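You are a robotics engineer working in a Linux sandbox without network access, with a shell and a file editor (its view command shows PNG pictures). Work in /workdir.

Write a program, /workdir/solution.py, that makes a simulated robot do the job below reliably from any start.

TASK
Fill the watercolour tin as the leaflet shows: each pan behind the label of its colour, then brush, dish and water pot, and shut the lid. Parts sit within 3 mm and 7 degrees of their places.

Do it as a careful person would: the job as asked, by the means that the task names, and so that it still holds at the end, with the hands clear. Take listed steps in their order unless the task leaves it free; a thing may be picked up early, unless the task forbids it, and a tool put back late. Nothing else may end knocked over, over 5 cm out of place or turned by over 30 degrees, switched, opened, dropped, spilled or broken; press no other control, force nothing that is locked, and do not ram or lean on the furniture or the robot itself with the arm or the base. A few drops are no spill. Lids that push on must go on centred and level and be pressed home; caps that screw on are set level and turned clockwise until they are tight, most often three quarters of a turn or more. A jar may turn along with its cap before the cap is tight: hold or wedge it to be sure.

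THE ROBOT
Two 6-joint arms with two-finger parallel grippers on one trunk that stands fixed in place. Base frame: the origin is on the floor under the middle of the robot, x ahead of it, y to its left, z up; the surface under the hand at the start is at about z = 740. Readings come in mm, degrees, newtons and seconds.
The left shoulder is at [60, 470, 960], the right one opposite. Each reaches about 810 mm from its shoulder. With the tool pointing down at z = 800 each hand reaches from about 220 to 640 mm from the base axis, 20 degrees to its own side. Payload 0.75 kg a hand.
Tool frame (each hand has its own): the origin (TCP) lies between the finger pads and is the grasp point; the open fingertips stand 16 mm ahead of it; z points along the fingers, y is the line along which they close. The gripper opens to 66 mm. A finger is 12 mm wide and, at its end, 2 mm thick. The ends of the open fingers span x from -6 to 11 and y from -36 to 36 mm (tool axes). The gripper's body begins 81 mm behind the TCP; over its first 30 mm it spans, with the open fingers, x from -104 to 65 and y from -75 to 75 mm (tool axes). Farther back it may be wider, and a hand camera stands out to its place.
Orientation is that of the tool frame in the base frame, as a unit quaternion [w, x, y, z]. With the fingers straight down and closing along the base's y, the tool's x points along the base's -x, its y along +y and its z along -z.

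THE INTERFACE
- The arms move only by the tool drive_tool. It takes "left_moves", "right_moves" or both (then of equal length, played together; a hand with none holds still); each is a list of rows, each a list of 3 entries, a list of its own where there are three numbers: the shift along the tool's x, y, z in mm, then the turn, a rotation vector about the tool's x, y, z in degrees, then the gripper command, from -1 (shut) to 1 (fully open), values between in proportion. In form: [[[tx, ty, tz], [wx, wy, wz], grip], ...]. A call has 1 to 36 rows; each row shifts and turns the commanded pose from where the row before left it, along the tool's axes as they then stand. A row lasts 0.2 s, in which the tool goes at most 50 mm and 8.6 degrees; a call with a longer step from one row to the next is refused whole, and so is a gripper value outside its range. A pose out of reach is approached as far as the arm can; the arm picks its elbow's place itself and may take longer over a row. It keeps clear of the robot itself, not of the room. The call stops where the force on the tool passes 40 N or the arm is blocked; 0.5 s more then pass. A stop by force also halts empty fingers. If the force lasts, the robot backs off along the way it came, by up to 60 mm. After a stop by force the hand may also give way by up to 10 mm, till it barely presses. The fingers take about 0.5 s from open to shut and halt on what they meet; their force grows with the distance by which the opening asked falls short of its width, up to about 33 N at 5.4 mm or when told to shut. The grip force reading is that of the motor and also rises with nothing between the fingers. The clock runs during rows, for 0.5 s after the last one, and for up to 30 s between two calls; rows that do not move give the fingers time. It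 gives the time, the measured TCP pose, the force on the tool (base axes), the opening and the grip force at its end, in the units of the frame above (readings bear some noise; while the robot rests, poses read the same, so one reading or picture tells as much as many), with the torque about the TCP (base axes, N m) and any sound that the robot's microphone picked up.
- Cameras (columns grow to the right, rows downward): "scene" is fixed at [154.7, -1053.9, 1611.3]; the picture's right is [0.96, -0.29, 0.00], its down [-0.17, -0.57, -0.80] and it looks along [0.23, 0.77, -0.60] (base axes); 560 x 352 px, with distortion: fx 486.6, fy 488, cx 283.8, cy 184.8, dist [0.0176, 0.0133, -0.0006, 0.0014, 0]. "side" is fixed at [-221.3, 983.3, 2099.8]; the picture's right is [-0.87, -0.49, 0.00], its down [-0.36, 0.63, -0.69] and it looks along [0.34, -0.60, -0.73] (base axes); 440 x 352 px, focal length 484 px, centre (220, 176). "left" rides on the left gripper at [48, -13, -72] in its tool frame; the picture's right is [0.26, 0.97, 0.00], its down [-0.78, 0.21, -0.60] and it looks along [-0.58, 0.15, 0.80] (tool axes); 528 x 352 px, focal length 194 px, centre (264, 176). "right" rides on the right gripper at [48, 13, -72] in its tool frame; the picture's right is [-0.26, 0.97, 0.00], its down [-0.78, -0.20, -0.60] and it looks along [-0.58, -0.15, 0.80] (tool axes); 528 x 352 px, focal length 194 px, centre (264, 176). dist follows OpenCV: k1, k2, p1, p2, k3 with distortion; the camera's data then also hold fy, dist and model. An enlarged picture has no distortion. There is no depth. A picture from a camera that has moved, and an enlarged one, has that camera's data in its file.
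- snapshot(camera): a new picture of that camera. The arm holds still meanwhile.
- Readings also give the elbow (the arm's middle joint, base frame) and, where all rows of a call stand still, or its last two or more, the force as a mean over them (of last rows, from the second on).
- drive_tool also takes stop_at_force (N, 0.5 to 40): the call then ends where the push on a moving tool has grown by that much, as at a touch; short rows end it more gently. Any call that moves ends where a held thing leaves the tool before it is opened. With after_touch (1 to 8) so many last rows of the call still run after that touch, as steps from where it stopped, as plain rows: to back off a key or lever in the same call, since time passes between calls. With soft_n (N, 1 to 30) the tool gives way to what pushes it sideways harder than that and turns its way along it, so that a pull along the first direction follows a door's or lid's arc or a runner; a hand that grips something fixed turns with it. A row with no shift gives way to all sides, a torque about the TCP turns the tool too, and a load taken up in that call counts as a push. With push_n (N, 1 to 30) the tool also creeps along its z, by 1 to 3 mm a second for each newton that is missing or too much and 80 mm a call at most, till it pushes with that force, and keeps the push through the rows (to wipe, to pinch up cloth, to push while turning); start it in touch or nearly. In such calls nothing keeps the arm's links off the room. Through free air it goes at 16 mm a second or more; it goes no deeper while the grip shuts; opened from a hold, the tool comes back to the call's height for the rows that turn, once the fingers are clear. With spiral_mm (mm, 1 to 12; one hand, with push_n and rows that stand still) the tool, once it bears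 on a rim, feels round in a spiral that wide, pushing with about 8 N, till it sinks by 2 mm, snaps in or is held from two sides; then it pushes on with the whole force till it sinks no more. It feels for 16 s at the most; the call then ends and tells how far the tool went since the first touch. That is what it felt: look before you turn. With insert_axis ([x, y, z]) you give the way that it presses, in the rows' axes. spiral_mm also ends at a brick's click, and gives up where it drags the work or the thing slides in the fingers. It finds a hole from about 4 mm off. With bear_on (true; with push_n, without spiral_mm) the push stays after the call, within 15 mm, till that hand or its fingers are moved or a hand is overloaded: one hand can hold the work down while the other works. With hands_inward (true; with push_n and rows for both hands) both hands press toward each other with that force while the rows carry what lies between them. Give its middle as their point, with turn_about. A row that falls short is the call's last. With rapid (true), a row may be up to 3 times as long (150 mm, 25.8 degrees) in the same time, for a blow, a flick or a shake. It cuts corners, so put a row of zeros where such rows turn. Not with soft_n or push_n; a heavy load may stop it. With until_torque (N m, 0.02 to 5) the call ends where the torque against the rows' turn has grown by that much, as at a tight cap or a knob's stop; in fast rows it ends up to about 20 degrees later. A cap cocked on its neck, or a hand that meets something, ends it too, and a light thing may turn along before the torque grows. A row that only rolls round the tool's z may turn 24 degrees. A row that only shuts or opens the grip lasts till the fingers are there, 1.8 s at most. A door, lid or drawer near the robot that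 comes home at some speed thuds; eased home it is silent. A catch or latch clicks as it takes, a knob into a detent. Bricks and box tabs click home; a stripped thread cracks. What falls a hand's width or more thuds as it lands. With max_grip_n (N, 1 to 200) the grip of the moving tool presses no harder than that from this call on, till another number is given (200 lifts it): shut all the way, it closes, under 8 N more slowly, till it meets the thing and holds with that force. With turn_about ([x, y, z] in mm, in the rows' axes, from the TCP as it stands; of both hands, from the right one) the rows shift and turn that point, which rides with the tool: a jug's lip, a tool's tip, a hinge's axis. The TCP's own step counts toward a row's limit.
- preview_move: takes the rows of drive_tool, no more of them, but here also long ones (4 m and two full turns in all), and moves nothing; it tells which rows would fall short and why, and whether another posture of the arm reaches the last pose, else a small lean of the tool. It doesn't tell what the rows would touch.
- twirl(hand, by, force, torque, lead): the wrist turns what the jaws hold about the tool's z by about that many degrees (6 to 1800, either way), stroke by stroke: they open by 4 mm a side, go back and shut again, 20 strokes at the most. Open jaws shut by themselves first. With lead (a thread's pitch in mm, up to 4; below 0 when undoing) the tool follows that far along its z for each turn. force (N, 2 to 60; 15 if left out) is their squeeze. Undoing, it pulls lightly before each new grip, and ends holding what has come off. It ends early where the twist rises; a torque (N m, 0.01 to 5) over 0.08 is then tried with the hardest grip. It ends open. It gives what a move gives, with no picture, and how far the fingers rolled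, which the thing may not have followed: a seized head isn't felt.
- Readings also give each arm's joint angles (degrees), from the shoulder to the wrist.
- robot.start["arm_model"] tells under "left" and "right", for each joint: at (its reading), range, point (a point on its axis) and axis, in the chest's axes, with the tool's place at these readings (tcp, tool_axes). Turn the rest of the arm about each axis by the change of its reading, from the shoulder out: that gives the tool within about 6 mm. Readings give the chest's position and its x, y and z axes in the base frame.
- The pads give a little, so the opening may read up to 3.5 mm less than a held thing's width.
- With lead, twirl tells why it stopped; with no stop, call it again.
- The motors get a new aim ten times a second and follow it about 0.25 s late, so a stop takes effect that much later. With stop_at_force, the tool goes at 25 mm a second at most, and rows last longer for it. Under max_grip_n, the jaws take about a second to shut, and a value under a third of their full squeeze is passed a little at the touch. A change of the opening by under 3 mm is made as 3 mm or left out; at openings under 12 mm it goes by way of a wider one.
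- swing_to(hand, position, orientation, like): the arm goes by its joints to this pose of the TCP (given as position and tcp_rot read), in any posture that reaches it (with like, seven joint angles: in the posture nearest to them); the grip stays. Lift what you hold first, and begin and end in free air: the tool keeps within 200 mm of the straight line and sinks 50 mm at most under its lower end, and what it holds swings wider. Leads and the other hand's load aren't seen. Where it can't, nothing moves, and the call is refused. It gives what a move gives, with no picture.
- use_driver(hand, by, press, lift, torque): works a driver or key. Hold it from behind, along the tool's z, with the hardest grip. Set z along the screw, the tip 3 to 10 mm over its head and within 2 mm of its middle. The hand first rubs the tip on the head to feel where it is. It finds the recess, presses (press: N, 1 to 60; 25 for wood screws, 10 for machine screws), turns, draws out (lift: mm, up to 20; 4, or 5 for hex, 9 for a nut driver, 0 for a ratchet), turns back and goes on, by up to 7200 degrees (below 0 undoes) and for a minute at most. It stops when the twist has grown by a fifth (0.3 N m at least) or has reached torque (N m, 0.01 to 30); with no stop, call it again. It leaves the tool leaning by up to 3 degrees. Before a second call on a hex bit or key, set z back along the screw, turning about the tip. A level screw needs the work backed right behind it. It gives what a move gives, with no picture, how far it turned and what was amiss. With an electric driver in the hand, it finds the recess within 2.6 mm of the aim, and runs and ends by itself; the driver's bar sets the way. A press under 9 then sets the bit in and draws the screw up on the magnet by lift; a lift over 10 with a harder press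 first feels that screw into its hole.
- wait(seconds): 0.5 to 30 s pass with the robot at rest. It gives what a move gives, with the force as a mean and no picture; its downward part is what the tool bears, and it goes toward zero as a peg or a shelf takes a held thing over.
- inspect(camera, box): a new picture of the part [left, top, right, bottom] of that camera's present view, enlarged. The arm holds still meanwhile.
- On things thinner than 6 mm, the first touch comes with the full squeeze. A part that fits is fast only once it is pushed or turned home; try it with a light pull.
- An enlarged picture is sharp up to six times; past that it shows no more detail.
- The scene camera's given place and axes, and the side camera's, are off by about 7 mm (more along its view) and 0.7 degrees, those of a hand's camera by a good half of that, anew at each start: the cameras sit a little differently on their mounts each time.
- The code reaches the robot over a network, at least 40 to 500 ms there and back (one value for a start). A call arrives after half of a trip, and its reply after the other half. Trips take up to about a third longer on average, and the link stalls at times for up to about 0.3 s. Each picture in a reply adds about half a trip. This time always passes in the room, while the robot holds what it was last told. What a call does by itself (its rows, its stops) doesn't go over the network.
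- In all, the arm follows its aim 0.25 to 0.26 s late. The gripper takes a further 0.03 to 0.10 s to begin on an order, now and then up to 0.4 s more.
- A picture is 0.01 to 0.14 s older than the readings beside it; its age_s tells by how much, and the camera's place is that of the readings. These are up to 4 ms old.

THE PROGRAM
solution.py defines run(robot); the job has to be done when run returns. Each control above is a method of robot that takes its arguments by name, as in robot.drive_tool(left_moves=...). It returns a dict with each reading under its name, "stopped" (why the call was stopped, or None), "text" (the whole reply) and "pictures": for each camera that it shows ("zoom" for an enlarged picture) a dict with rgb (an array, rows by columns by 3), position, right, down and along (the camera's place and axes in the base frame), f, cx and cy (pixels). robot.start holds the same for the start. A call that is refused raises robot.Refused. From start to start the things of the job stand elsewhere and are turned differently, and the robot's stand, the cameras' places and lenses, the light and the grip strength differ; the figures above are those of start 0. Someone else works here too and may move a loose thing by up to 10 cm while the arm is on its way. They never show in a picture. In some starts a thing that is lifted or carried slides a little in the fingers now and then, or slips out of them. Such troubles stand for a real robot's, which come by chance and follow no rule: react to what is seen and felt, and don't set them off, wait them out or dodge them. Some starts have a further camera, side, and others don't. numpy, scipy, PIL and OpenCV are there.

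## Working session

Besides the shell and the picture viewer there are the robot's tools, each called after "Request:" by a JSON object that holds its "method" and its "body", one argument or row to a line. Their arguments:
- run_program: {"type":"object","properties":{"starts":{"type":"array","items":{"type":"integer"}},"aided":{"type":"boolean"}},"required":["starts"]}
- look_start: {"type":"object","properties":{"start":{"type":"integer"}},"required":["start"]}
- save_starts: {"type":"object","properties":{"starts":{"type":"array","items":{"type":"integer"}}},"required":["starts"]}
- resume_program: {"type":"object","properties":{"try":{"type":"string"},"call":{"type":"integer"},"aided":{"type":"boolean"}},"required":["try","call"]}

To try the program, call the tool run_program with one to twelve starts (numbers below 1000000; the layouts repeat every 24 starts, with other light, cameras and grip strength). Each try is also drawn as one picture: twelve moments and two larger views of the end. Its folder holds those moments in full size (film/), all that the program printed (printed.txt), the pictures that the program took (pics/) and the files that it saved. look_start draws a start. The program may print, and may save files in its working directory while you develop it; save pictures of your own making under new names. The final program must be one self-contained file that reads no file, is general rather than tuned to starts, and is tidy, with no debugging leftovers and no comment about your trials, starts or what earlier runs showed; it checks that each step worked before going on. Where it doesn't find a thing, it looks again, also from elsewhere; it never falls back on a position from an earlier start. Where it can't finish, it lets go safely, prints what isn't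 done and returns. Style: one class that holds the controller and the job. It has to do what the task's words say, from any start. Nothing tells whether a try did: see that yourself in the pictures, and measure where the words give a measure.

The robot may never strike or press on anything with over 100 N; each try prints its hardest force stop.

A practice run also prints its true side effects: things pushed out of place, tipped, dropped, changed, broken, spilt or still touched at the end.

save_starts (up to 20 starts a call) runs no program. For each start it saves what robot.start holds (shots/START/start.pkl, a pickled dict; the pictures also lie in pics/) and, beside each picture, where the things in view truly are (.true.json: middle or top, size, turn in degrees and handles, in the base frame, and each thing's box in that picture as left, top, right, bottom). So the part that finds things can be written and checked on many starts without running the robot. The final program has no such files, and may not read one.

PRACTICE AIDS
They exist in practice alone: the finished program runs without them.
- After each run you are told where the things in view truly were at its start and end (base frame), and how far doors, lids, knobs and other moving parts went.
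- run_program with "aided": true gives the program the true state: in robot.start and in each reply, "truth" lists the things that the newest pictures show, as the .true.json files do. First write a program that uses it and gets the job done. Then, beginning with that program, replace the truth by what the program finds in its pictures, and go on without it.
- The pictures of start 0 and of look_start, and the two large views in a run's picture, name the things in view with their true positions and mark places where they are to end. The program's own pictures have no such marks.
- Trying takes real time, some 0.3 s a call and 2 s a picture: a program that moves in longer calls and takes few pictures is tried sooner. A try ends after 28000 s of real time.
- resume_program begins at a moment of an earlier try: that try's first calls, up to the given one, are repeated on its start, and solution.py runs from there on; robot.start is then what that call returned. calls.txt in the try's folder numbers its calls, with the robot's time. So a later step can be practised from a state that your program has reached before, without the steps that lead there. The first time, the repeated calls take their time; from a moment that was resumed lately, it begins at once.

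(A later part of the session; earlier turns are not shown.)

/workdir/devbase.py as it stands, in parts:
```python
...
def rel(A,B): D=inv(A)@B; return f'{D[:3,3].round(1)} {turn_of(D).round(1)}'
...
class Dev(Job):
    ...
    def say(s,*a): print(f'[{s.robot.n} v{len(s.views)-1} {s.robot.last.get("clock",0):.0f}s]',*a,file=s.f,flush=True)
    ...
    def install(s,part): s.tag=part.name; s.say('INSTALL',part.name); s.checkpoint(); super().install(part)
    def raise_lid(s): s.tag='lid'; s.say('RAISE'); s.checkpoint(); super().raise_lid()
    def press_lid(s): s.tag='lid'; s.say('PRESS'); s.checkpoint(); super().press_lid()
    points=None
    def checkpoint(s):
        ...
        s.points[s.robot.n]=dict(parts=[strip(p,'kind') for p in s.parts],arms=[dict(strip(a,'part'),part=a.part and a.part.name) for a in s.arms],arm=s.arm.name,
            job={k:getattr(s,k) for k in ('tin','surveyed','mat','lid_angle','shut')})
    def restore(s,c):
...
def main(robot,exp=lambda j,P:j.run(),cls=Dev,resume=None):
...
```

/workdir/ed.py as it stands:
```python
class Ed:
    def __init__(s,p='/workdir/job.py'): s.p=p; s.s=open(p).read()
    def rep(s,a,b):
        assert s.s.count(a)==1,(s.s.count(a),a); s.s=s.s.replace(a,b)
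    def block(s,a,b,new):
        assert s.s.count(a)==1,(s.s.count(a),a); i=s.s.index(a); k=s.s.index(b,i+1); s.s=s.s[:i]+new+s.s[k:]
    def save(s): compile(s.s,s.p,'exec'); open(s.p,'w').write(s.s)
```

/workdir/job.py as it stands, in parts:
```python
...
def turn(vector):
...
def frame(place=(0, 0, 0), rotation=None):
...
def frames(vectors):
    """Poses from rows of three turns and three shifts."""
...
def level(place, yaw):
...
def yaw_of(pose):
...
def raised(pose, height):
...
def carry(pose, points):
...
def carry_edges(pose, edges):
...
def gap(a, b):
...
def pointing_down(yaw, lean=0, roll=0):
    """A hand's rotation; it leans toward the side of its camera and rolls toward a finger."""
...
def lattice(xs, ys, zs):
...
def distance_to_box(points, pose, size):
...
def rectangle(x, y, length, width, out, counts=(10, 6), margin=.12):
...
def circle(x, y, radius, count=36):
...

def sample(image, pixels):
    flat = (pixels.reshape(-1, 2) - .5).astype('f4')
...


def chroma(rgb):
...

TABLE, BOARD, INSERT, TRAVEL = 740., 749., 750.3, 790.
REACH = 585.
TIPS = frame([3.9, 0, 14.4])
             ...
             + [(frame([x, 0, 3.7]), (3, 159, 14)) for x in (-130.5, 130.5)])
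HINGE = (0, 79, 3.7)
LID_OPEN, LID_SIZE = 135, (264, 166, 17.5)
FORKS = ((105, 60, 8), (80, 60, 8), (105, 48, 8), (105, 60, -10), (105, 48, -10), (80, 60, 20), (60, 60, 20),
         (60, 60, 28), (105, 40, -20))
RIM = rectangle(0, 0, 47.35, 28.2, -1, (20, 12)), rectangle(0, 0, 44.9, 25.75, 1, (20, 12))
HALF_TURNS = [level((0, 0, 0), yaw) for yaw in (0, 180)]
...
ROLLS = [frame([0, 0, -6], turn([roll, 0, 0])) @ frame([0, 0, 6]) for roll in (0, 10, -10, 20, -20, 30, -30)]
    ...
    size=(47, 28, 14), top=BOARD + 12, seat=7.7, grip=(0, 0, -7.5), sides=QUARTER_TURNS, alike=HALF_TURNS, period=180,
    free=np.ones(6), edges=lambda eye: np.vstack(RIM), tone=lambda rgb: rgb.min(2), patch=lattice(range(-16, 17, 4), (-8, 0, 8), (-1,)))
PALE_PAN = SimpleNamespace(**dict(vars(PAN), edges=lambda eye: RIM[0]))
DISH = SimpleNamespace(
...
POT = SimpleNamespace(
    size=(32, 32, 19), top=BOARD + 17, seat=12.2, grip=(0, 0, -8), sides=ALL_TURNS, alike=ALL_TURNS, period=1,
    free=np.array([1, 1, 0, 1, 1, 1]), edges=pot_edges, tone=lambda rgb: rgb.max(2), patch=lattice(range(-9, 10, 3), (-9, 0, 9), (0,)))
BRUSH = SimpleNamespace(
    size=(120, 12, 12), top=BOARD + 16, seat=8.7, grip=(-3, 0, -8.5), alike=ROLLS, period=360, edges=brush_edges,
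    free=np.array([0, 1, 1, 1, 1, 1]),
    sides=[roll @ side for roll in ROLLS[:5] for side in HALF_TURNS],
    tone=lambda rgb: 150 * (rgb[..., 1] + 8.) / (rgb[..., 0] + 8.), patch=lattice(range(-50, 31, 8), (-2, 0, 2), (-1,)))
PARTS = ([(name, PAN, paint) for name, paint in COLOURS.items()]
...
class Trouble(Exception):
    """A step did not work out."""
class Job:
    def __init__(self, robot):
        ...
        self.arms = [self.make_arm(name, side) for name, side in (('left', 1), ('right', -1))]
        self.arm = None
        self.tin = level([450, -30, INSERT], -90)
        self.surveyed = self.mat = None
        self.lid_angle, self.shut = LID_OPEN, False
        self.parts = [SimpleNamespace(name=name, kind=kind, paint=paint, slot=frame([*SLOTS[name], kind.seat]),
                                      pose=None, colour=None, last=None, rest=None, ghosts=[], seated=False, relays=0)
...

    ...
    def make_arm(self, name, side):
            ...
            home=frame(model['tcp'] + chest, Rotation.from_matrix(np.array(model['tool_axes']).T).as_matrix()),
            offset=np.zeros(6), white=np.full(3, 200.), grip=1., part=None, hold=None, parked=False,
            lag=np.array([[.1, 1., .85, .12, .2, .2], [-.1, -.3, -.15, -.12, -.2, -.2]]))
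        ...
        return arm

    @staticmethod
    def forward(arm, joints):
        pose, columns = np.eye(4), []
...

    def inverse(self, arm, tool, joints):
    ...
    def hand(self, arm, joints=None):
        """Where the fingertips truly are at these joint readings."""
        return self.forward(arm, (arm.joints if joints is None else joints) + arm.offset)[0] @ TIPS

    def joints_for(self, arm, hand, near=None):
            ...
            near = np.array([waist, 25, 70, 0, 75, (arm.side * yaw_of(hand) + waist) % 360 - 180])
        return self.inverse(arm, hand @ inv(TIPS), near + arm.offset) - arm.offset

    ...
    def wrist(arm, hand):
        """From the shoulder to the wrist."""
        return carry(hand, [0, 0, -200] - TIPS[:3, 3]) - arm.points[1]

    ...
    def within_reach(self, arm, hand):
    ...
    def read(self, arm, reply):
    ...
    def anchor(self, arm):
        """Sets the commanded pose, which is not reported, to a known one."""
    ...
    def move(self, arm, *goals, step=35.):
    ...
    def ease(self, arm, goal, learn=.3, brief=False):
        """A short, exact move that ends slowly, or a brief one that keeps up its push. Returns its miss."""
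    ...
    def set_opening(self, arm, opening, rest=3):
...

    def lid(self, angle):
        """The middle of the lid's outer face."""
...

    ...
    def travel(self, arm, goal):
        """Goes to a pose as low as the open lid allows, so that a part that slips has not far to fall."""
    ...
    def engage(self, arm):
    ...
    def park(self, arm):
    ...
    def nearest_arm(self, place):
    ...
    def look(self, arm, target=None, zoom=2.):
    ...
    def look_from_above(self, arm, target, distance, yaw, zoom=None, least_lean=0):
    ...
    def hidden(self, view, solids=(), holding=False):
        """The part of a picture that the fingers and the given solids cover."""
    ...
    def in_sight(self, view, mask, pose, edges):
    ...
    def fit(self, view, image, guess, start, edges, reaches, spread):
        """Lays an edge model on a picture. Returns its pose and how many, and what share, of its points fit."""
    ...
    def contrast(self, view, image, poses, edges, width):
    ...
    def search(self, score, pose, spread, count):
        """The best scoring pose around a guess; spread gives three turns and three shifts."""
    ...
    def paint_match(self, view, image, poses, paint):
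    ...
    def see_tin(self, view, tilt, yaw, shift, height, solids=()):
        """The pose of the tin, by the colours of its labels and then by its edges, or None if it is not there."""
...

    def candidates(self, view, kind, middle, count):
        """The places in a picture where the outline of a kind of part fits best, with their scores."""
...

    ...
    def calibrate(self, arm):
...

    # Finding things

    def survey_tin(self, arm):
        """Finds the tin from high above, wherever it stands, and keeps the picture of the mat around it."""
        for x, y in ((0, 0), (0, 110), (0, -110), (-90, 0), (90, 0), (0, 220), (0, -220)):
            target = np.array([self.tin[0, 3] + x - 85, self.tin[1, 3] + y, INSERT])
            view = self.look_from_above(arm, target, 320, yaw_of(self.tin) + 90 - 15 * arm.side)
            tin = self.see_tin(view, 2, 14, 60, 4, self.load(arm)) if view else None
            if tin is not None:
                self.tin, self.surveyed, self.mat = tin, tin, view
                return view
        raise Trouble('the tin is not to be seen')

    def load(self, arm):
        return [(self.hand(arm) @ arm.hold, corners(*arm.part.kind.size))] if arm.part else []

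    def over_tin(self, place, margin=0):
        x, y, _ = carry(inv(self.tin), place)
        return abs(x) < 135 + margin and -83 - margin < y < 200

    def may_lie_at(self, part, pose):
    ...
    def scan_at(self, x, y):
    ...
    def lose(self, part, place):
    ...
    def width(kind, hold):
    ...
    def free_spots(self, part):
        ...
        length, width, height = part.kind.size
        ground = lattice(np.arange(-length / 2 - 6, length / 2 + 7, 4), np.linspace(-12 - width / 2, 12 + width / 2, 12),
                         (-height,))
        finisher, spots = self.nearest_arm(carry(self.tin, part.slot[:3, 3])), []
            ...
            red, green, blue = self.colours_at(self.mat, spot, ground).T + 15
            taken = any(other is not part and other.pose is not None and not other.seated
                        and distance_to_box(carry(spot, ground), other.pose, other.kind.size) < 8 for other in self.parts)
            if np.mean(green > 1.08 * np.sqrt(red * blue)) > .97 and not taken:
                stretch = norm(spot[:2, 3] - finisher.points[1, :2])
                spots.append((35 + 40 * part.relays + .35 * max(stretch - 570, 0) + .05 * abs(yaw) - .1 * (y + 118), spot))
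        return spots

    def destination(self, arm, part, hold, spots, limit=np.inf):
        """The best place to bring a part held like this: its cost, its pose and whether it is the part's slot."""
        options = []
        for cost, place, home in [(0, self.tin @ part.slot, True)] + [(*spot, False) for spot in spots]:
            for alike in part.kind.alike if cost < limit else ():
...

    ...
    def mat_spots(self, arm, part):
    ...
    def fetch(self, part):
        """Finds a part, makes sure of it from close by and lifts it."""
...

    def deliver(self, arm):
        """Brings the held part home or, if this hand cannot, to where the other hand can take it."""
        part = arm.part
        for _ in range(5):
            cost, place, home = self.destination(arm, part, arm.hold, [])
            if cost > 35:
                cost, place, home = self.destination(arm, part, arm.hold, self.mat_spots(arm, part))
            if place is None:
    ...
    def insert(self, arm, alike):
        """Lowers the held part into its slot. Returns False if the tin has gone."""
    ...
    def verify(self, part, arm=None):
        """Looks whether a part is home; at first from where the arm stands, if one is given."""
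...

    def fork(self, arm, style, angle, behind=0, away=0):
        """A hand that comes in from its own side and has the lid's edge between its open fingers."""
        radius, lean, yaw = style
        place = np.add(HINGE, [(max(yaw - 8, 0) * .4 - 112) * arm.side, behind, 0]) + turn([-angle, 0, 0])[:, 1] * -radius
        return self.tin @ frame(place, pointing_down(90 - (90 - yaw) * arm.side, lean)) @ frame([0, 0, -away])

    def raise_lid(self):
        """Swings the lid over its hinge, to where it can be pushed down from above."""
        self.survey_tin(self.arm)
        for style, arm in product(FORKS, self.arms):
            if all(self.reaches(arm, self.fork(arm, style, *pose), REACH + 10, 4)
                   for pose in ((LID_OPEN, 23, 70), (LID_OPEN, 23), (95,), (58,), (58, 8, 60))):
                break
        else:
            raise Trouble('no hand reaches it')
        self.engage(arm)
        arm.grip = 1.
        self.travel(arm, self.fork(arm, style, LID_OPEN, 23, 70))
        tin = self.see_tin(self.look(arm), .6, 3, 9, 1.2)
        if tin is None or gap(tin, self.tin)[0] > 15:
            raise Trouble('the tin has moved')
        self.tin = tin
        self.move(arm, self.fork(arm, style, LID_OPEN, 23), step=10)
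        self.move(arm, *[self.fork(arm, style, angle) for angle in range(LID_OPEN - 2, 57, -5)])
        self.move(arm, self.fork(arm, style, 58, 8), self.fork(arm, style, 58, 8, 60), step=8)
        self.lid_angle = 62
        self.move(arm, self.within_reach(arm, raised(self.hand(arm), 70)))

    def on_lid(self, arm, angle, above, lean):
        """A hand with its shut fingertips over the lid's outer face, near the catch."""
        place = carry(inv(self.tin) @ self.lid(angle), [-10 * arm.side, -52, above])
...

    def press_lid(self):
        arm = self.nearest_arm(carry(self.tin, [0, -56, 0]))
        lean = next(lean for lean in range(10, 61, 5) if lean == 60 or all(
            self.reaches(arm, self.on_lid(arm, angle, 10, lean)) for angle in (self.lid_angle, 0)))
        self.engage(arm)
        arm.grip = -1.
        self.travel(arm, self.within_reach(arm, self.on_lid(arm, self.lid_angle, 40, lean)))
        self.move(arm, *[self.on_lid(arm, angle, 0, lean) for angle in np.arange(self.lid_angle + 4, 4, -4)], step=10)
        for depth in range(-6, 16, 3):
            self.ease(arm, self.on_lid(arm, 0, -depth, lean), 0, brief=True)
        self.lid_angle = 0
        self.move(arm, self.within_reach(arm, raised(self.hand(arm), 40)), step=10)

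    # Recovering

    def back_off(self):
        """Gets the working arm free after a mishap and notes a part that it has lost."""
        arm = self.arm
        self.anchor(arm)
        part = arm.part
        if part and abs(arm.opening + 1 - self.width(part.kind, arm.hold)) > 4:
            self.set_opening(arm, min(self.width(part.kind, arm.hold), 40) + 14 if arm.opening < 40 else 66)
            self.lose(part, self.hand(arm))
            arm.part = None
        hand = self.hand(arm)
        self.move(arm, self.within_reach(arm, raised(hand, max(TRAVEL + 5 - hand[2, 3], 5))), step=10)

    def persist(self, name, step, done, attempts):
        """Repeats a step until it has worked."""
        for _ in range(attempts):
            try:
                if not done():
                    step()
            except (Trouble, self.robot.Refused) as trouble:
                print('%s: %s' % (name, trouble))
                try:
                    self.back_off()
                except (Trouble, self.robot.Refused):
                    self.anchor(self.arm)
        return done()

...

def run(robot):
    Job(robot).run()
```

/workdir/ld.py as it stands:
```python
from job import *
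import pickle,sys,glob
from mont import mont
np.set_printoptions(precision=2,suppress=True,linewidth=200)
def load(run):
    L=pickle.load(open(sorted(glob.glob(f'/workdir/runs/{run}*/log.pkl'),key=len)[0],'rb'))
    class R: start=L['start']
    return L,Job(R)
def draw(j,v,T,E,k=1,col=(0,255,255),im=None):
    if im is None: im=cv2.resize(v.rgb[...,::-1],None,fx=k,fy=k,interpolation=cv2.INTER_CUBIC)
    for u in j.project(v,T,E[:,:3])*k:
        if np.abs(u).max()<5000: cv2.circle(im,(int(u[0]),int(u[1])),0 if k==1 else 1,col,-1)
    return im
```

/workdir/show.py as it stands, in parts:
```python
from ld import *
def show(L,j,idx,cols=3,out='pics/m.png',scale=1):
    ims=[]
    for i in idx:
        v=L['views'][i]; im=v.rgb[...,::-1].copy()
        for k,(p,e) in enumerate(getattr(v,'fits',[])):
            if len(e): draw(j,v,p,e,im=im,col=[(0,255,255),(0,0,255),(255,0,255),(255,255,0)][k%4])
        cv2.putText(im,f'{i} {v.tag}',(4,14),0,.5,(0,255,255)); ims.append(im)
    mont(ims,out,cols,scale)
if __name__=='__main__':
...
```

View /workdir/pics/m.png

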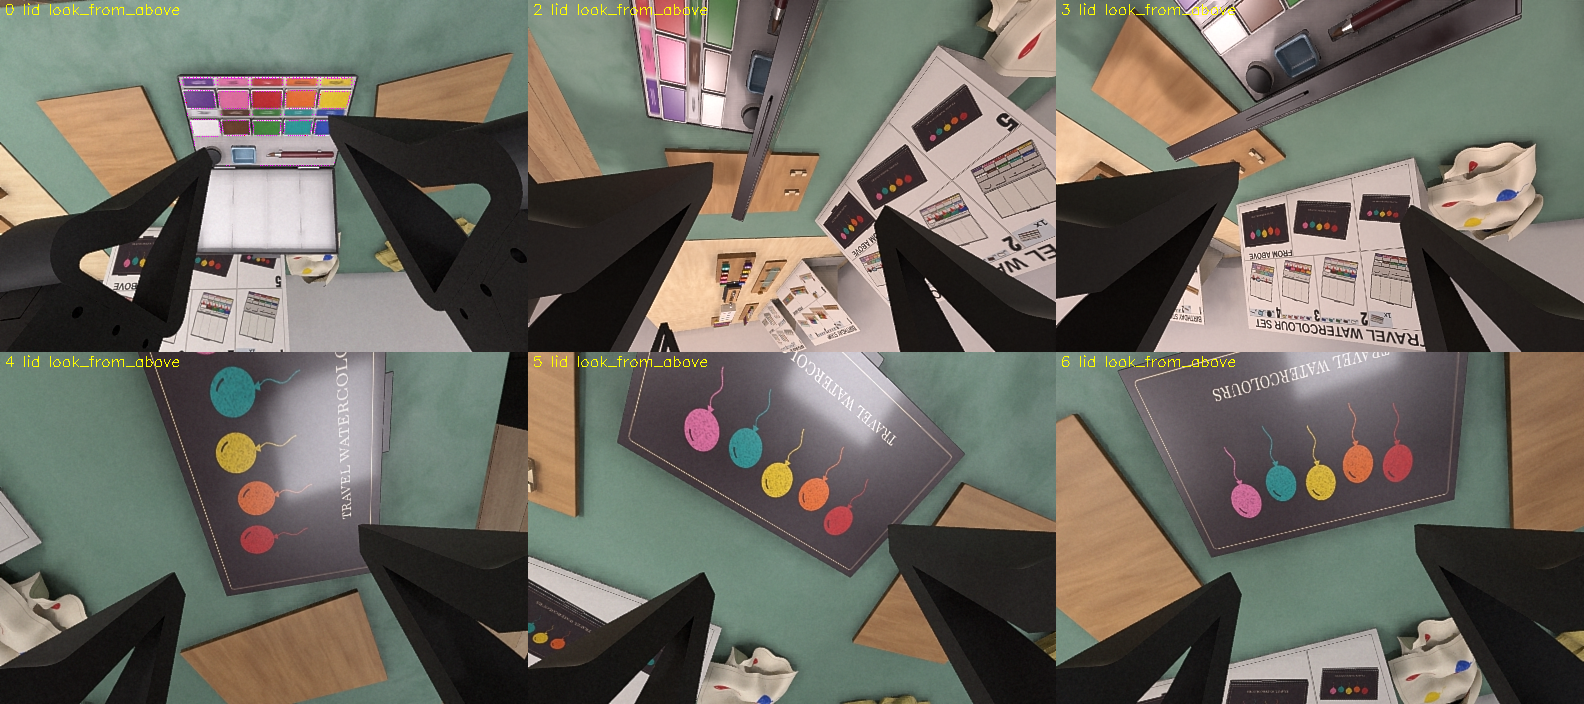

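```bash
cd /workdir && cp job.py dev/job_v3.py && cat > e1.py <<'EOF'
from ed import Ed
e=Ed()
# lid models
e.rep('''def sample(image, pixels):''','''def lid_edges(eye):
    """The outline of the lid, with its balloons or the rim of its inner side, in the frame of its hinge."""
    edges = []
    for height, out in ((FACE[2], 1), (2, -1)):
        ring = carry_edges(frame([*FACE[:2], height]), rectangle(0, 0, 260.4, 156.6, 1, (40, 24), .05))
        sight, ring[:, 8] = eye - ring[:, :3], out
        edges.append(ring[((sight * ring[:, 6:])[:, :2].sum(1) > 0) != (sight[:, 2] * out > 0)])
    if eye[2] > 60:
        edges += [carry_edges(frame([x, -48.2, FACE[2]]), circle(0, 0, 14, 16) * [1, 1.15, 1, 1, 1, 1, -1, -1, 1])
                  for x in BALLOONS]
    if eye[2] < -40:
        edges.append(rectangle(*FACE[:2], 252, 151, -1, (40, 24), .05))
    return np.vstack(edges)


def sample(image, pixels):''')
e.rep('''HINGE = (0, 79, 3.7)
LID_OPEN, LID_SIZE = 135, (264, 166, 17.5)
''','''HINGE, FACE = (0, 79, 3.7), (0, -79.5, 16)
LID_OPEN, LID_SIZE = 135, (264, 166, 17.5)
BALLOONS = {-73.4: (200, 62, 72), -36.7: (230, 115, 65), 0: (215, 185, 50), 36.7: (50, 145, 150), 73.4: (215, 105, 155)}
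LID_PAINT = np.array(
    [[*point, *paint] for x, paint in BALLOONS.items() for point in lattice((x - 5, x + 5), (-55, -41), FACE[2:])]
    + [[*point, 75, 65, 72] for point in lattice(range(-110, 111, 44), (-135, -100, -17), FACE[2:])])
''')
e.rep("TABLE, BOARD, INSERT, TRAVEL = 740., 749., 750.3, 790.","TABLE, BOARD, INSERT, TRAVEL, OVER_LID = 740., 749., 750.3, 790., 940.")
e.rep('''    free=np.ones(6), edges=lambda eye: np.vstack(RIM), tone=lambda rgb: rgb.min(2), patch=lattice(range(-16, 17, 4), (-8, 0, 8), (-1,)))''',
'''    free=np.ones(6), edges=lambda eye: np.vstack(RIM), tone=lambda rgb: rgb.min(2),
    patch=lattice(range(-16, 17, 4), (-8, 0, 8), (-1,)))''')
e.rep('''edges=pot_edges, tone=lambda rgb: rgb.max(2), patch=lattice(range(-9, 10, 3), (-9, 0, 9), (0,)))''',
'''edges=pot_edges, tone=lambda rgb: rgb.max(2),
    patch=lattice(range(-9, 10, 3), (-9, 0, 9), (0,)))''')
e.rep('''    free=np.array([0, 1, 1, 1, 1, 1]),
    sides=[roll @ side for roll in ROLLS[:5] for side in HALF_TURNS],
    tone=lambda rgb: 150 * (rgb[..., 1] + 8.) / (rgb[..., 0] + 8.), patch=lattice(range(-50, 31, 8), (-2, 0, 2), (-1,)))''',
'''    free=np.array([0, 1, 1, 1, 1, 1]), sides=[roll @ side for roll in ROLLS[:5] for side in HALF_TURNS],
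    tone=lambda rgb: 150 * (rgb[..., 1] + 8.) / (rgb[..., 0] + 8.),
    patch=lattice(range(-50, 31, 8), (-2, 0, 2), (-1,)))''')
e.rep('''        self.arm = None
        self.tin =''','''        self.arm = self.arms[1]
        self.tin =''')
e.rep("self.lid_angle, self.shut = LID_OPEN, False\n","self.lid_angle = LID_OPEN\n        self.ready = self.full = self.pressed = self.shut = False\n")
e.rep('''            offset=np.zeros(6), white=np.full(3, 200.), grip=1., part=None, hold=None, parked=False,''',
'''            base=np.eye(4), offset=np.zeros(6), white=np.full(3, 200.), grip=1., part=None, hold=None, parked=False,''')
e.rep("return self.forward(arm, (arm.joints if joints is None else joints) + arm.offset)[0] @ TIPS","return arm.base @ self.forward(arm, (arm.joints if joints is None else joints) + arm.offset)[0] @ TIPS")
e.rep("return self.inverse(arm, hand @ inv(TIPS), near + arm.offset) - arm.offset","return self.inverse(arm, inv(arm.base) @ hand @ inv(TIPS), near + arm.offset) - arm.offset")
e.rep("return carry(hand, [0, 0, -200] - TIPS[:3, 3]) - arm.points[1]","return carry(hand, [0, 0, -200] - TIPS[:3, 3]) - carry(arm.base, arm.points[1])")
e.block('''    def lid(self, angle):''','''    @staticmethod
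    def hull''','''    def hinge(self, angle):
        return self.tin @ frame(HINGE, turn([-angle, 0, 0]))

    def lid(self, angle):
        """The middle of the lid's outer face."""
        return self.hinge(angle) @ frame([0, -LID_SIZE[1] / 2, LID_SIZE[2]])

''')
e.rep('''    def candidates(self, view''','''    def fit_lid(self, view, hinge, spread):
        image, edges = self.tone(view, POT), lid_edges(carry(inv(hinge), view.camera[:3, 3]))
        return self.fit(view, image, hinge, hinge, self.in_sight(view, self.hidden(view), hinge, edges), (5, 3, 2),
                        np.array(spread))

    def see_lid(self, view):
        """How far the lid of the tin stands open."""
        image = np.where(self.hidden(view), np.nan, self.tone(view, POT))
        scores = []
        for angle in range(LID_OPEN + 1):
            edges = lid_edges(carry(inv(self.hinge(angle)), view.camera[:3, 3]))
            poses = self.hinge(angle) @ frames(np.c_[np.zeros((9, 3)), lattice((-1.5, 0, 1.5), (-2, 0, 2), (0,))])
            scores.append(self.contrast(view, image, poses, edges, 1.5).max() * np.sqrt(len(edges)))
        return int(np.argmax(scores))

    def see_closing_tin(self, view):
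        """The pose of the tin by the picture on its lid, and the lid's angle, or None if that does not show."""
        colours = chroma(cv2.GaussianBlur(view.rgb, (0, 0), 1))
        colours[self.hidden(view)] = np.nan
        best = 0, None
        for angle in (0, 25, 45):
            rough, match = self.search(lambda poses: self.paint_match(view, colours, poses @ turned, LID_PAINT),
                                       self.tin, np.array([0, 0, 10, 45, 45, 0]), 30000)
        return best[1]

    def candidates(self, view''')
e.block('''    def see_closing_tin(self''','''    def candidates''','''    def see_face(self, view):
        """The pose of the hinge by the picture on the lid, or None if that does not show."""
        colours = chroma(cv2.GaussianBlur(view.rgb, (0, 0), 1))
        colours[self.hidden(view)] = np.nan
        best = .6, None
        for angle in (0, 25, 45):
            hinge = frame(HINGE, turn([-angle, 0, 0]))
            tin, match = self.search(lambda poses: self.paint_match(view, colours, poses @ hinge, LID_PAINT),
                                     level([*self.tin[:2, 3], INSERT], yaw_of(self.tin)),
                                     np.array([0, 0, 9, 40, 40, 0]), 20000)
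            pose = tin @ hinge
            for reaches in ((10, 7, 5), (5, 3, 2)):
                edges = self.in_sight(view, self.hidden(view), pose, lid_edges(carry(inv(pose), view.camera[:3, 3])))
                pose, _, share = self.fit(view, self.tone(view, POT), tin @ hinge, pose, edges, reaches,
                                          np.array([10, .3, 5, 15, 15, 15]))
            best = max(best, (share * (match > .7), pose), key=lambda fit: fit[0])
        return best[1]

''')
e.block('''    def fit_lid(self''','''    def see_lid''','')
e.block('''    def survey_tin(self, arm):''','''    def load(self''','''    def survey_tin(self, arm):
        """Finds the tin from high above, wherever it stands, and keeps the picture of the mat around it."""
        for x, y in ((0, 0), (90, 0), (0, 110), (0, -110), (-90, 0), (0, 220), (0, -220)):
            target = np.array([self.tin[0, 3] + x - 85, self.tin[1, 3] + y, INSERT])
            view = self.look_from_above(arm, target, 320, yaw_of(self.tin) + 90 - 15 * arm.side)
            hinge = self.see_face(view) if view and self.full else None
            if hinge is not None:
                self.lid_angle = -np.degrees(np.arctan2(hinge[2, 1], hinge[2, 2]))
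                self.tin = level([*hinge[:2, 3], INSERT], yaw_of(hinge)) @ frame([0, -HINGE[1], 0])
                return view
            tin = self.see_tin(view, 2, 14, 60, 4, self.load(arm)) if view else None
            if tin is not None:
                self.tin, self.surveyed, self.mat = tin, tin, view
                self.lid_angle = self.see_lid(view) if self.full else LID_OPEN
                return view
        raise Trouble('the tin is not to be seen')

''')
e.rep('''    # Finding things
''','''    def prepare(self):
        """Calibrates both arms, makes them agree on where the tin stands and finds the parts beside it."""
        tins = []
        for arm in self.arms[::-1]:
            arm.base = np.eye(4)
            self.calibrate(arm)
            tins.append(self.tin)
        for arm in self.arms[::-1] * 3:
            self.survey_tin(arm)
            seen = level([*self.tin[:2, 3], INSERT], yaw_of(self.tin))
            if gap(seen, tins[-2])[0] < 7:
                arm.base, self.tin = tins[-1] @ inv(seen), tins[-1]
                break
            tins.append(seen)
        self.survey_tin(arm)
        for side, x in product((arm.side, -arm.side), (390, 530)):
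            self.scan_at(x, self.tin[1, 3] + 305 * side)
        self.ready = True

    # Finding things
''')
e.rep('''        ground = lattice(np.arange(-length / 2 - 6, length / 2 + 7, 4), np.linspace(-12 - width / 2, 12 + width / 2, 12),
                         (-height,))''','''        ground = lattice(np.arange(-length / 2 - 6, length / 2 + 7, 4), np.linspace(-1, 1, 12) * (12 + width / 2),
                         (-height,))
        others = [other for other in self.parts if other is not part and other.pose is not None and not other.seated]''')
e.rep('''            taken = any(other is not part and other.pose is not None and not other.seated
                        and distance_to_box(carry(spot, ground), other.pose, other.kind.size) < 8 for other in self.parts)''',
'''            taken = any(distance_to_box(carry(spot, ground), other.pose, other.kind.size) < 8 for other in others)''')
e.rep('''                spots.append((35 + 40 * part.relays + .35 * max(stretch - 570, 0) + .05 * abs(yaw) - .1 * (y + 118), spot))''',
'''                cost = 35 + 40 * part.relays + .35 * max(stretch - 570, 0) + .05 * abs(yaw) - .1 * (y + 118)
                spots.append((cost, spot))''')
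e.rep('''    def destination(self, arm, part, hold, spots, limit=np.inf):''','''    def destination(self, arm, part, hold, spots, limit=np.inf, aside=False):''')
e.rep('''[(0, self.tin @ part.slot, True)] + [(*spot, False) for spot in spots]:''','''[(1000 * aside, self.tin @ part.slot, True)] + [(*spot, False) for spot in spots]:''')
e.rep('''    def deliver(self, arm):
        """Brings the held part home or, if this hand cannot, to where the other hand can take it."""''','''    def deliver(self, arm, aside=False):
        """Brings the held part home, or aside to where it can be taken anew if this hand cannot."""''')
e.rep('''            cost, place, home = self.destination(arm, part, arm.hold, [])
            if cost > 35:
                cost, place, home = self.destination(arm, part, arm.hold, self.mat_spots(arm, part))''','''            cost, place, home = self.destination(arm, part, arm.hold, [], aside=aside)
            if cost > 35:
                cost, place, home = self.destination(arm, part, arm.hold, self.mat_spots(arm, part), aside=aside)''')
e.block('''    def fork(self, arm''','''    def on_lid''','''    def fork(self, arm, style, angle, behind=0, away=0):
        """A hand that comes in from its own side and has the lid's edge between its open fingers."""
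        radius, lean, yaw = style
        place = carry(frame(HINGE, turn([-angle, 0, 0])), [(max(yaw - 8, 0) * .4 - 112) * arm.side, -radius, 0])
        rotation = pointing_down(90 - (90 - yaw) * arm.side, lean)
        return self.tin @ frame(place + [0, behind, 0], rotation) @ frame([0, 0, -away])

    def raise_lid(self):
        """Swings the lid over its hinge, to where it can be pushed down from above."""
        start = self.lid_angle
        for style, arm in product(FORKS, self.arms):
            if all(self.reaches(arm, self.fork(arm, style, *pose), REACH + 10, 4)
                   for pose in ((start, 23, 70), (start, 23), (95,), (58,), (58, 8, 60))):
                break
        else:
            raise Trouble('no hand reaches it')
        self.engage(arm)
        arm.grip = 1.
        self.travel(arm, self.fork(arm, style, start, 23, 70))
        tin = self.see_tin(self.look(arm), .6, 3, 9, 1.2)
        if tin is None or gap(tin, self.tin)[0] > 20:
            raise Trouble('the tin has moved')
        self.tin = tin
        self.move(arm, self.fork(arm, style, start, 23, 45), self.fork(arm, style, start, 23), step=10)
        self.move(arm, *[self.fork(arm, style, angle) for angle in [*np.arange(start - 2, 60, -5), 58]])
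        self.move(arm, self.fork(arm, style, 58, 8), self.fork(arm, style, 58, 8, 60), step=8)
        self.lid_angle = 66
        self.rise(arm, OVER_LID)

''')
e.block('''    def press_lid(self):''','''def run(robot):''','''    def press_lid(self):
        """Pushes the lid down and presses it home, and feels whether it has come all the way."""
        arm, start = self.nearest_arm(carry(self.tin, [0, -56, 0])), max(self.lid_angle, 4)
        lean = next(lean for lean in range(10, 61, 5) if lean == 60 or all(
            self.reaches(arm, self.on_lid(arm, angle, 10, lean)) for angle in (start, 0)))
        self.engage(arm)
        arm.grip = -1.
        self.travel(arm, self.within_reach(arm, self.on_lid(arm, start, 40, lean)))
        self.move(arm, *[self.on_lid(arm, angle, 0, lean) for angle in np.arange(start + 4, 4, -4)], step=10)
        for depth in range(-6, 16, 3):
            height = self.ease(arm, self.on_lid(arm, 0, -depth, lean), 0, brief=True)[2] - depth
            if height + depth > 11:
                break
        self.pressed = height < 1.5
        self.rise(arm, TRAVEL + 30)

    def close_lid(self):
        self.survey_tin(self.arm)
        if self.lid_angle > 76:
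            self.raise_lid()
        elif self.lid_angle > 2.5 or not self.pressed:
            self.press_lid()
        else:
            self.shut = True

    # Recovering

    def rise(self, arm, height):
        hand = self.hand(arm)
        self.move(arm, self.within_reach(arm, raised(hand, max(height - hand[2, 3], 5))), step=10)

    def back_off(self):
        """Gets the working arm free after a mishap and notes a part that it has lost."""
        arm = self.arm
        self.anchor(arm)
        part = arm.part
        if part and abs(arm.opening + 1 - self.width(part.kind, arm.hold)) > 4:
            self.set_opening(arm, min(self.width(part.kind, arm.hold), 40) + 14 if arm.opening < 40 else 66)
            self.lose(part, self.hand(arm))
            arm.part = None
        self.rise(arm, OVER_LID if self.full else TRAVEL + 5)

    def persist(self, name, step, done, attempts):
        """Repeats a step until it has worked."""
        for _ in range(attempts):
            try:
                if not done():
                    step()
            except (Trouble, self.robot.Refused) as trouble:
                print('%s: %s' % (name, trouble))
                try:
                    self.back_off()
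                except (Trouble, self.robot.Refused):
                    self.anchor(self.arm)
        return done()

    # The job

    def install(self, part):
        if self.arm.part:
            self.deliver(self.arm, aside=True)
        self.fetch(part)
        self.deliver(self.arm)

    def review(self):
        """Makes sure that every part is still home."""
        for part in sorted(self.parts, key=lambda part: part.slot[0, 3] * self.arm.side):
            self.verify(part, self.arm)
        self.full = all(part.seated for part in self.parts)

    def fill(self):
        for part in self.parts:
            if not self.persist(part.name, lambda: self.install(part), lambda: part.seated, 10):
                return
        self.review()

    def run(self):
        for arm in self.arms:
            self.anchor(arm)
        if self.persist('finding the tin', self.prepare, lambda: self.ready, 3):
            if self.persist('filling', self.fill, lambda: self.full, 3):
                self.persist('lid', self.close_lid, lambda: self.shut, 10)
        self.persist('letting go', lambda: self.deliver(self.arm, aside=True), lambda: not self.arm.part, 3)
        for arm in self.arms:
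            self.persist('parking', lambda: self.park(arm), lambda: arm.parked, 2)
        undone = ['%s not in its place' % part.name for part in self.parts if not part.seated]
        print('Done.' if self.shut else 'Not done: %s.' % ', '.join(undone + ['lid not shut']))


''')
e.save()
EOF
python3 e1.py && awk 'length>120{print FILENAME": "FNR}' job.py
python3 - <<'EOF'
import re
s=open('/workdir/devbase.py').read()
s=s.replace("for k in ('tin','surveyed','mat','lid_angle','shut')","for k in ('tin','surveyed','mat','lid_angle','shut','ready','full','pressed')")
s=s.replace("    def raise_lid(s): s.tag='lid'; s.say('RAISE'); s.checkpoint(); super().raise_lid()\n    def press_lid(s): s.tag='lid'; s.say('PRESS'); s.checkpoint(); super().press_lid()\n",
"""    def raise_lid(s): s.tag='lid'; s.say('RAISE'); super().raise_lid()
    def press_lid(s): s.tag='lid'; s.say('PRESS'); super().press_lid(); s.say('PRESSED',s.pressed)
    def close_lid(s): s.tag='lid'; s.say('CLOSE'); s.checkpoint(); super().close_lid()
    def review(s): s.tag='review'; s.say('REVIEW'); s.checkpoint(); super().review()
    def prepare(s): super().prepare(); s.say('BASE',[rel(np.eye(4),inv(s.tin)@a.base@s.tin) for a in s.arms])
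    def see_face(s,view):
        t=time.time(); r=super().see_face(view); s.say('  face',r is not None,s.lastfit[1:],f'{time.time()-t:.1f}s'); return r
    def survey_tin(s,arm):
        r=super().survey_tin(arm); T=s.robot.truth
        s.say('SURVEY',arm.name,s.tin[:3,3].round(1),round(yaw_of(s.tin),1),'lid',round(s.lid_angle,1),'TRUE',*((T['tin']['centre'],T['tin']['yaw'],T.get('lid',{}).get('now')) if 'tin' in T else ())); return r
""")
open('/workdir/devbase.py','w').write(s)
EOF
cat > t_lid.py <<'EOF'
from ld import *
import time
L,j=load('029'); V=L['views']
j.tin=[c for c in V[0].calls if c[0]=='tin'][0][-1]; print(j.tin[:3,3])
for i in (0,): print('lid',j.see_lid(V[i]))
j.tin=[c for c in V[1].calls if c[0]=='tin'][0][-1]
for i in range(8):
    t=time.time(); h=j.see_face(V[i]); print(i,j.see_lid(V[i]),None if h is None else (h[:3,3],yaw_of(h),-np.degrees(np.arctan2(h[2,1],h[2,2]))),round(time.time()-t,1))
EOF
python3 t_lid.py
```

```text
[413.6  -62.92 748.94]
lid 135
0 0 None 0.5
1 134 None 0.5
2 95 None 0.5
3 65 None 0.5
4 1 (array([492.53, -66.41, 754.39]), np.float64(-93.07878063686918), np.float64(0.4368385332748831)) 0.5
5 0 (array([492.16, -66.58, 754.18]), np.float64(-92.95770737203114), np.float64(0.37069649764030227)) 0.5
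6 0 (array([491.19, -67.23, 753.72]), np.float64(-93.14806546888767), np.float64(0.8059615140126818)) 0.5
7 1 None 0.5
```

```bash
cd /workdir && cat > solution.py <<'EOF'
import sys; sys.path.insert(0,'/workdir')
from devbase import *
def exp(j,P):
    j.full=True; j.ready=True
    j.survey_tin(j.arms[1]); 
    j.survey_tin(j.arms[0]); t0=j.tin; j.survey_tin(j.arms[1]); lv=lambda T:level([*T[:2,3],INSERT],yaw_of(T)); j.arms[1].base=lv(t0)@inv(lv(j.tin)); j.tin=t0
    j.full=False; j.review()
    j.survey_tin(j.arm)
    j.raise_lid()
    j.survey_tin(j.arm)
    arm=j.arms[1]; j.survey_tin(arm)
    a=66
    for b in (50,38,25,12,5):
        arm.grip=-1.; j.lid_angle=a
        j.travel(arm,j.on_lid(arm,a,40,20)); j.move(arm,*[j.on_lid(arm,x,0,20) for x in np.linspace(a+4,b,4)],step=10); j.rise(arm,OVER_LID-60); j.lid_angle=a=b
        j.survey_tin(arm)
    j.persist('lid',j.close_lid,lambda:j.shut,4)
def run(robot): main(robot,exp,resume=('028_start9',495))
EOF
```

```text
(no output)
```

Request:
{"method": "resume_program", "body": {
  "try": "028_start9",
  "call": 495,
  "aided": true
}}

```text
start 9: the program ran to its end; ended at 1019 s after 79 calls; force stops 0; side effects: none; picture: runs/030_start9/film.png
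truly, at the start (base frame, mm): watercolour tin middle [416.0, -57.0, 747.0], turned -94.0 degrees; teal refill pan middle [371.0, 243.0, 756.0], turned -80.0 degrees; red refill pan middle [387.0, 160.0, 756.0], turned -80.0 degrees; white refill pan middle [432.0, 254.0, 756.0], turned -80.0 degrees; yellow refill pan middle [443.0, 187.0, 756.0], turned 122.0 degrees; brown refill pan middle [493.0, 265.0, 756.0], turned -80.0 degrees; pink refill pan middle [509.0, 183.0, 756.0], turned -80.0 degrees; blue refill pan middle [554.0, 276.0, 756.0], turned -80.0 degrees; orange refill pan middle [569.0, 194.0, 756.0], turned -80.0 degrees; green refill pan middle [379.0, -289.0, 756.0], turned -86.0 degrees; purple refill pan middle [385.0, -373.0, 756.0], turned -86.0 degrees; travel brush middle [567.0, -313.0, 760.0], turned 5.0 degrees; small blue dish middle [461.0, -263.0, 756.0], turned -57.0 degrees; little water pot middle [485.0, -367.0, 758.0], turned 144.0 degrees; pan board middle [470.0, 218.0, 744.0], turned -80.0 degrees; watercolour tin lid middle [561.0, -66.0, 802.0], turned to 135.0 degrees (shut 0.0, open 135.0)
truly, at the end (base frame, mm): watercolour tin middle [418.0, -60.0, 747.0], turned -93.0 degrees; teal refill pan middle [419.0, -9.0, 751.0], turned -93.0 degrees; red refill pan middle [372.0, -58.0, 751.0], turned -93.0 degrees; white refill pan middle [411.0, -161.0, 751.0], turned -93.0 degrees; yellow refill pan middle [377.0, 44.0, 751.0], turned 87.0 degrees; brown refill pan middle [413.0, -111.0, 751.0], turned -93.0 degrees; pink refill pan middle [369.0, -108.0, 751.0], turned -93.0 degrees; blue refill pan middle [422.0, 42.0, 751.0], turned -93.0 degrees; orange refill pan middle [374.0, -7.0, 751.0], turned -93.0 degrees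; green refill pan middle [417.0, -60.0, 751.0], turned -93.0 degrees; purple refill pan middle [366.0, -159.0, 751.0], turned -93.0 degrees; travel brush middle [473.0, -2.0, 753.0], turned -3.0 degrees; small blue dish middle [467.0, -105.0, 751.0], turned -93.0 degrees; little water pot middle [465.0, -161.0, 753.0], turned 142.0 degrees; folded yellow t-shirt middle [431.0, 511.0, 792.0], turned -90.0 degrees; watercolour tin lid middle [417.0, -60.0, 766.0], turned to -0.0 degrees (shut 0.0, open 135.0)
truly, parts that move: watercolour tin lid turns from 0 (shut) to 135 (open) degrees: 135 at the start, -0 to 135 on the way, -0 at the end
not seated: [] shut True real 71s cpu 18s
```

```bash
cd /workdir && grep -E "SURVEY|face|HOME|PRESS|RAISE|TROUBLE|FAIL|ease" runs/030_start9/trace.txt | cut -c1-170; python3 - <<'EOF'
from show import *
L,j=load('030'); idx=[i for i,v in enumerate(L['views']) if v.tag.startswith('lid')]; print(idx); show(L,j,idx[:12],4)
EOF
```

```text
[497 v0 844s]   face False (66, 0.38823529411764707) 0.4s
[497 v0 844s] SURVEY right [413.5 -62.8 749. ] -93.1 lid 135 TRUE [418.0, -60.0, 747.0] -93.0 135.0
[500 v1 854s]   face False (80, 0.418848167539267) 0.3s
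[500 v1 854s] SURVEY left [425.  -60.6 748.4] -93.0 lid 130 TRUE [418.0, -60.0, 747.0] -93.0 135.0
[503 v2 865s]   face False (79, 0.44886363636363635) 0.3s
[503 v2 865s] SURVEY right [413.7 -63.2 749. ] -93.1 lid 135 TRUE [418.0, -60.0, 747.0] -93.0 135.0
[506 v4 871s]  HOME white [-0.4  0.5  0.2] [ 0.3  0.  -0.1] TRUE [411.0, -161.0, 751.0] tilt 0 off [-0.6  0.1] dyaw 0.0 tin [418.0, -60.0] -93.0
[507 v5 871s]  HOME purple [ 0.3  0.3 -0.2] [-0.  -0.2 -0.2] TRUE [366.0, -159.0, 751.0] tilt 0 off [-0.2  0.1] dyaw -1.0 tin [418.0, -60.0] -93.0
[508 v6 871s]  HOME pot [-0.5  0.9 -0.5] [-0.7 -0.2 -0. ] TRUE [465.0, -161.0, 753.0] tilt 0 off [-0.8  0.4] dyaw -36.0 tin [418.0, -60.0] -93.0
[509 v7 871s]  HOME brown [ 0.2  0.1 -0.1] [0.1 0.1 0.4] TRUE [413.0, -111.0, 751.0] tilt 0 off [ 0.3 -0.5] dyaw 0.0 tin [418.0, -60.0] -93.0
[510 v8 871s]  HOME pink [-0.3  0.7  0.1] [-0.1  0.1 -0. ] TRUE [369.0, -107.0, 751.0] tilt 0 off [-1.4  0.3] dyaw 0.0 tin [418.0, -60.0] -93.0
[511 v9 871s]  HOME dish [ 0.2  0.1 -0.5] [-1.1  0.2  0.1] TRUE [467.0, -105.0, 751.0] tilt 0 off [ 0.3 -0.5] dyaw 0.0 tin [418.0, -60.0] -93.0
[512 v10 871s]  HOME green [0.1 0.7 0.2] [0.2 0.1 0. ] TRUE [417.0, -60.0, 751.0] tilt 0 off [0.1 0.8] dyaw 0.0 tin [418.0, -60.0] -93.0
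[513 v11 871s]  HOME red [ 2.5 -0.  -2.1] [-0.   1.9 -0.1] TRUE [372.0, -58.0, 751.0] tilt 0 off [0.4 0.8] dyaw 0.0 tin [418.0, -60.0] -93.0
[514 v12 871s]  HOME teal [-0.1  0.2  0.2] [0.1 0.1 0. ] TRUE [419.0, -9.0, 751.0] tilt 0 off [-0.1  0.1] dyaw 0.0 tin [418.0, -60.0] -93.0
[517 v14 882s]  HOME orange [ 0.3 -0.3 -0.3] [-0.1 -0.1  0.1] TRUE [374.0, -7.0, 751.0] tilt 0 off [0.3 0.1] dyaw 0.0 tin [418.0, -60.0] -93.0
[518 v15 882s]  HOME brush [-0.7 -0.5  0.6] [-0.   0.8  0.5] TRUE [473.0, -2.0, 753.0] tilt 90 off [-0.7  0.1] dyaw 0.0 tin [418.0, -60.0] -93.0
[519 v16 882s]  HOME blue [-0.3  0.1  0.3] [ 0.2 -0.1  0. ] TRUE [422.0, 42.0, 751.0] tilt 0 off [-0.3  0.5] dyaw 0.0 tin [418.0, -60.0] -93.0
[520 v17 882s]  HOME yellow [ 0.5  0.5 -0. ] [ 0.3 -0.  -0. ] TRUE [378.0, 44.0, 751.0] tilt 0 off [0.  1.4] dyaw 0.0 tin [418.0, -60.0] -93.0
[522 v18 888s]   face False (62, 0.37349397590361444) 0.3s
[522 v18 888s] SURVEY right [425.2 -60.3 749.4] -93.2 lid 131 TRUE [418.0, -60.0, 747.0] -93.0 135.0
[522 v18 888s] RAISE
[531 v20 917s]   face False (98, 0.5355191256830601) 0.4s
[531 v20 917s] SURVEY left [424.9 -60.2 748.5] -93.0 lid 10 TRUE [418.0, -60.0, 747.0] -93.0 66.3
[534 v21 927s]   face False (91, 0.5170454545454546) 0.3s
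[534 v21 927s] SURVEY right [425.2 -60.1 749. ] -93.2 lid 49 TRUE [418.0, -60.0, 747.0] -93.0 66.3
[539 v22 942s]   face True (164, 1.0) 0.3s
[539 v22 942s] SURVEY right [423.7 -59.9 750.3] -92.3 lid 46.8 TRUE [418.0, -60.0, 747.0] -93.0 46.7
[544 v23 954s]   face True (102, 0.6) 0.3s
[544 v23 954s] SURVEY right [424.8 -59.1 750.3] -92.3 lid 30.7 TRUE [418.0, -60.0, 747.0] -93.0 35.0
[549 v24 968s]   face True (124, 0.6966292134831461) 0.3s
[549 v24 968s] SURVEY right [424.1 -60.3 750.3] -93.0 lid 24.3 TRUE [418.0, -60.0, 747.0] -93.0 24.5
[554 v25 981s]   face True (70, 0.3954802259887006) 0.3s
[554 v25 981s] SURVEY right [423.5 -59.9 750.3] -92.8 lid 11.8 TRUE [418.0, -60.0, 747.0] -93.0 11.6
[559 v26 995s]   face True (60, 0.3333333333333333) 0.4s
[559 v26 995s] SURVEY right [423.8 -60.5 750.3] -92.8 lid 5.8 TRUE [418.0, -60.0, 747.0] -93.0 5.2
[561 v27 998s]   face True (59, 0.3241758241758242) 0.4s
[561 v27 998s] SURVEY right [420.1 -59.7 750.3] -92.8 lid 2.6 TRUE [418.0, -60.0, 747.0] -93.0 5.2
[561 v27 998s] PRESS
[564 v27 1006s]   ease press_lid z777.5 [0.8 0.8 0.4] [0.7, 1.6, 3.4] 
[565 v27 1007s]   ease press_lid z774.5 [ 0.4 -0.3  0.9] [0.4, -0.1, 2.2] 
[566 v27 1008s]   ease press_lid z771.5 [0.1 0.9 1.2] [-0.5, -1.0, 3.4] 
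[567 v27 1009s]   ease press_lid z768.5 [1.2 1.1 2.1] [0.6, -0.6, 3.5] 
[568 v27 1010s]   ease press_lid z765.5 [1.5 1.3 4.7] [-3.0, -3.6, 7.7] 
[569 v27 1011s]   ease press_lid z762.5 [1.5 1.3 7.7] [-4.8, -4.6, 12.5] 
[570 v27 1012s]   ease press_lid z759.5 [ 1.6  1.4 10.6] [-7.9, -10.2, 18.9] 
[571 v27 1013s]   ease press_lid z756.5 [ 2.7  3.  13.6] [-6.4, -9.4, 19.8] 
[572 v27 1015s] PRESSED True
[574 v28 1019s]   face True (66, 0.36464088397790057) 0.4s
[574 v28 1019s] SURVEY right [421.5 -59.7 750.3] -92.8 lid -0.5 TRUE [418.0, -60.0, 747.0] -93.0 -0.0
[19, 20, 21, 22, 23, 24, 25, 26, 27, 28]
```

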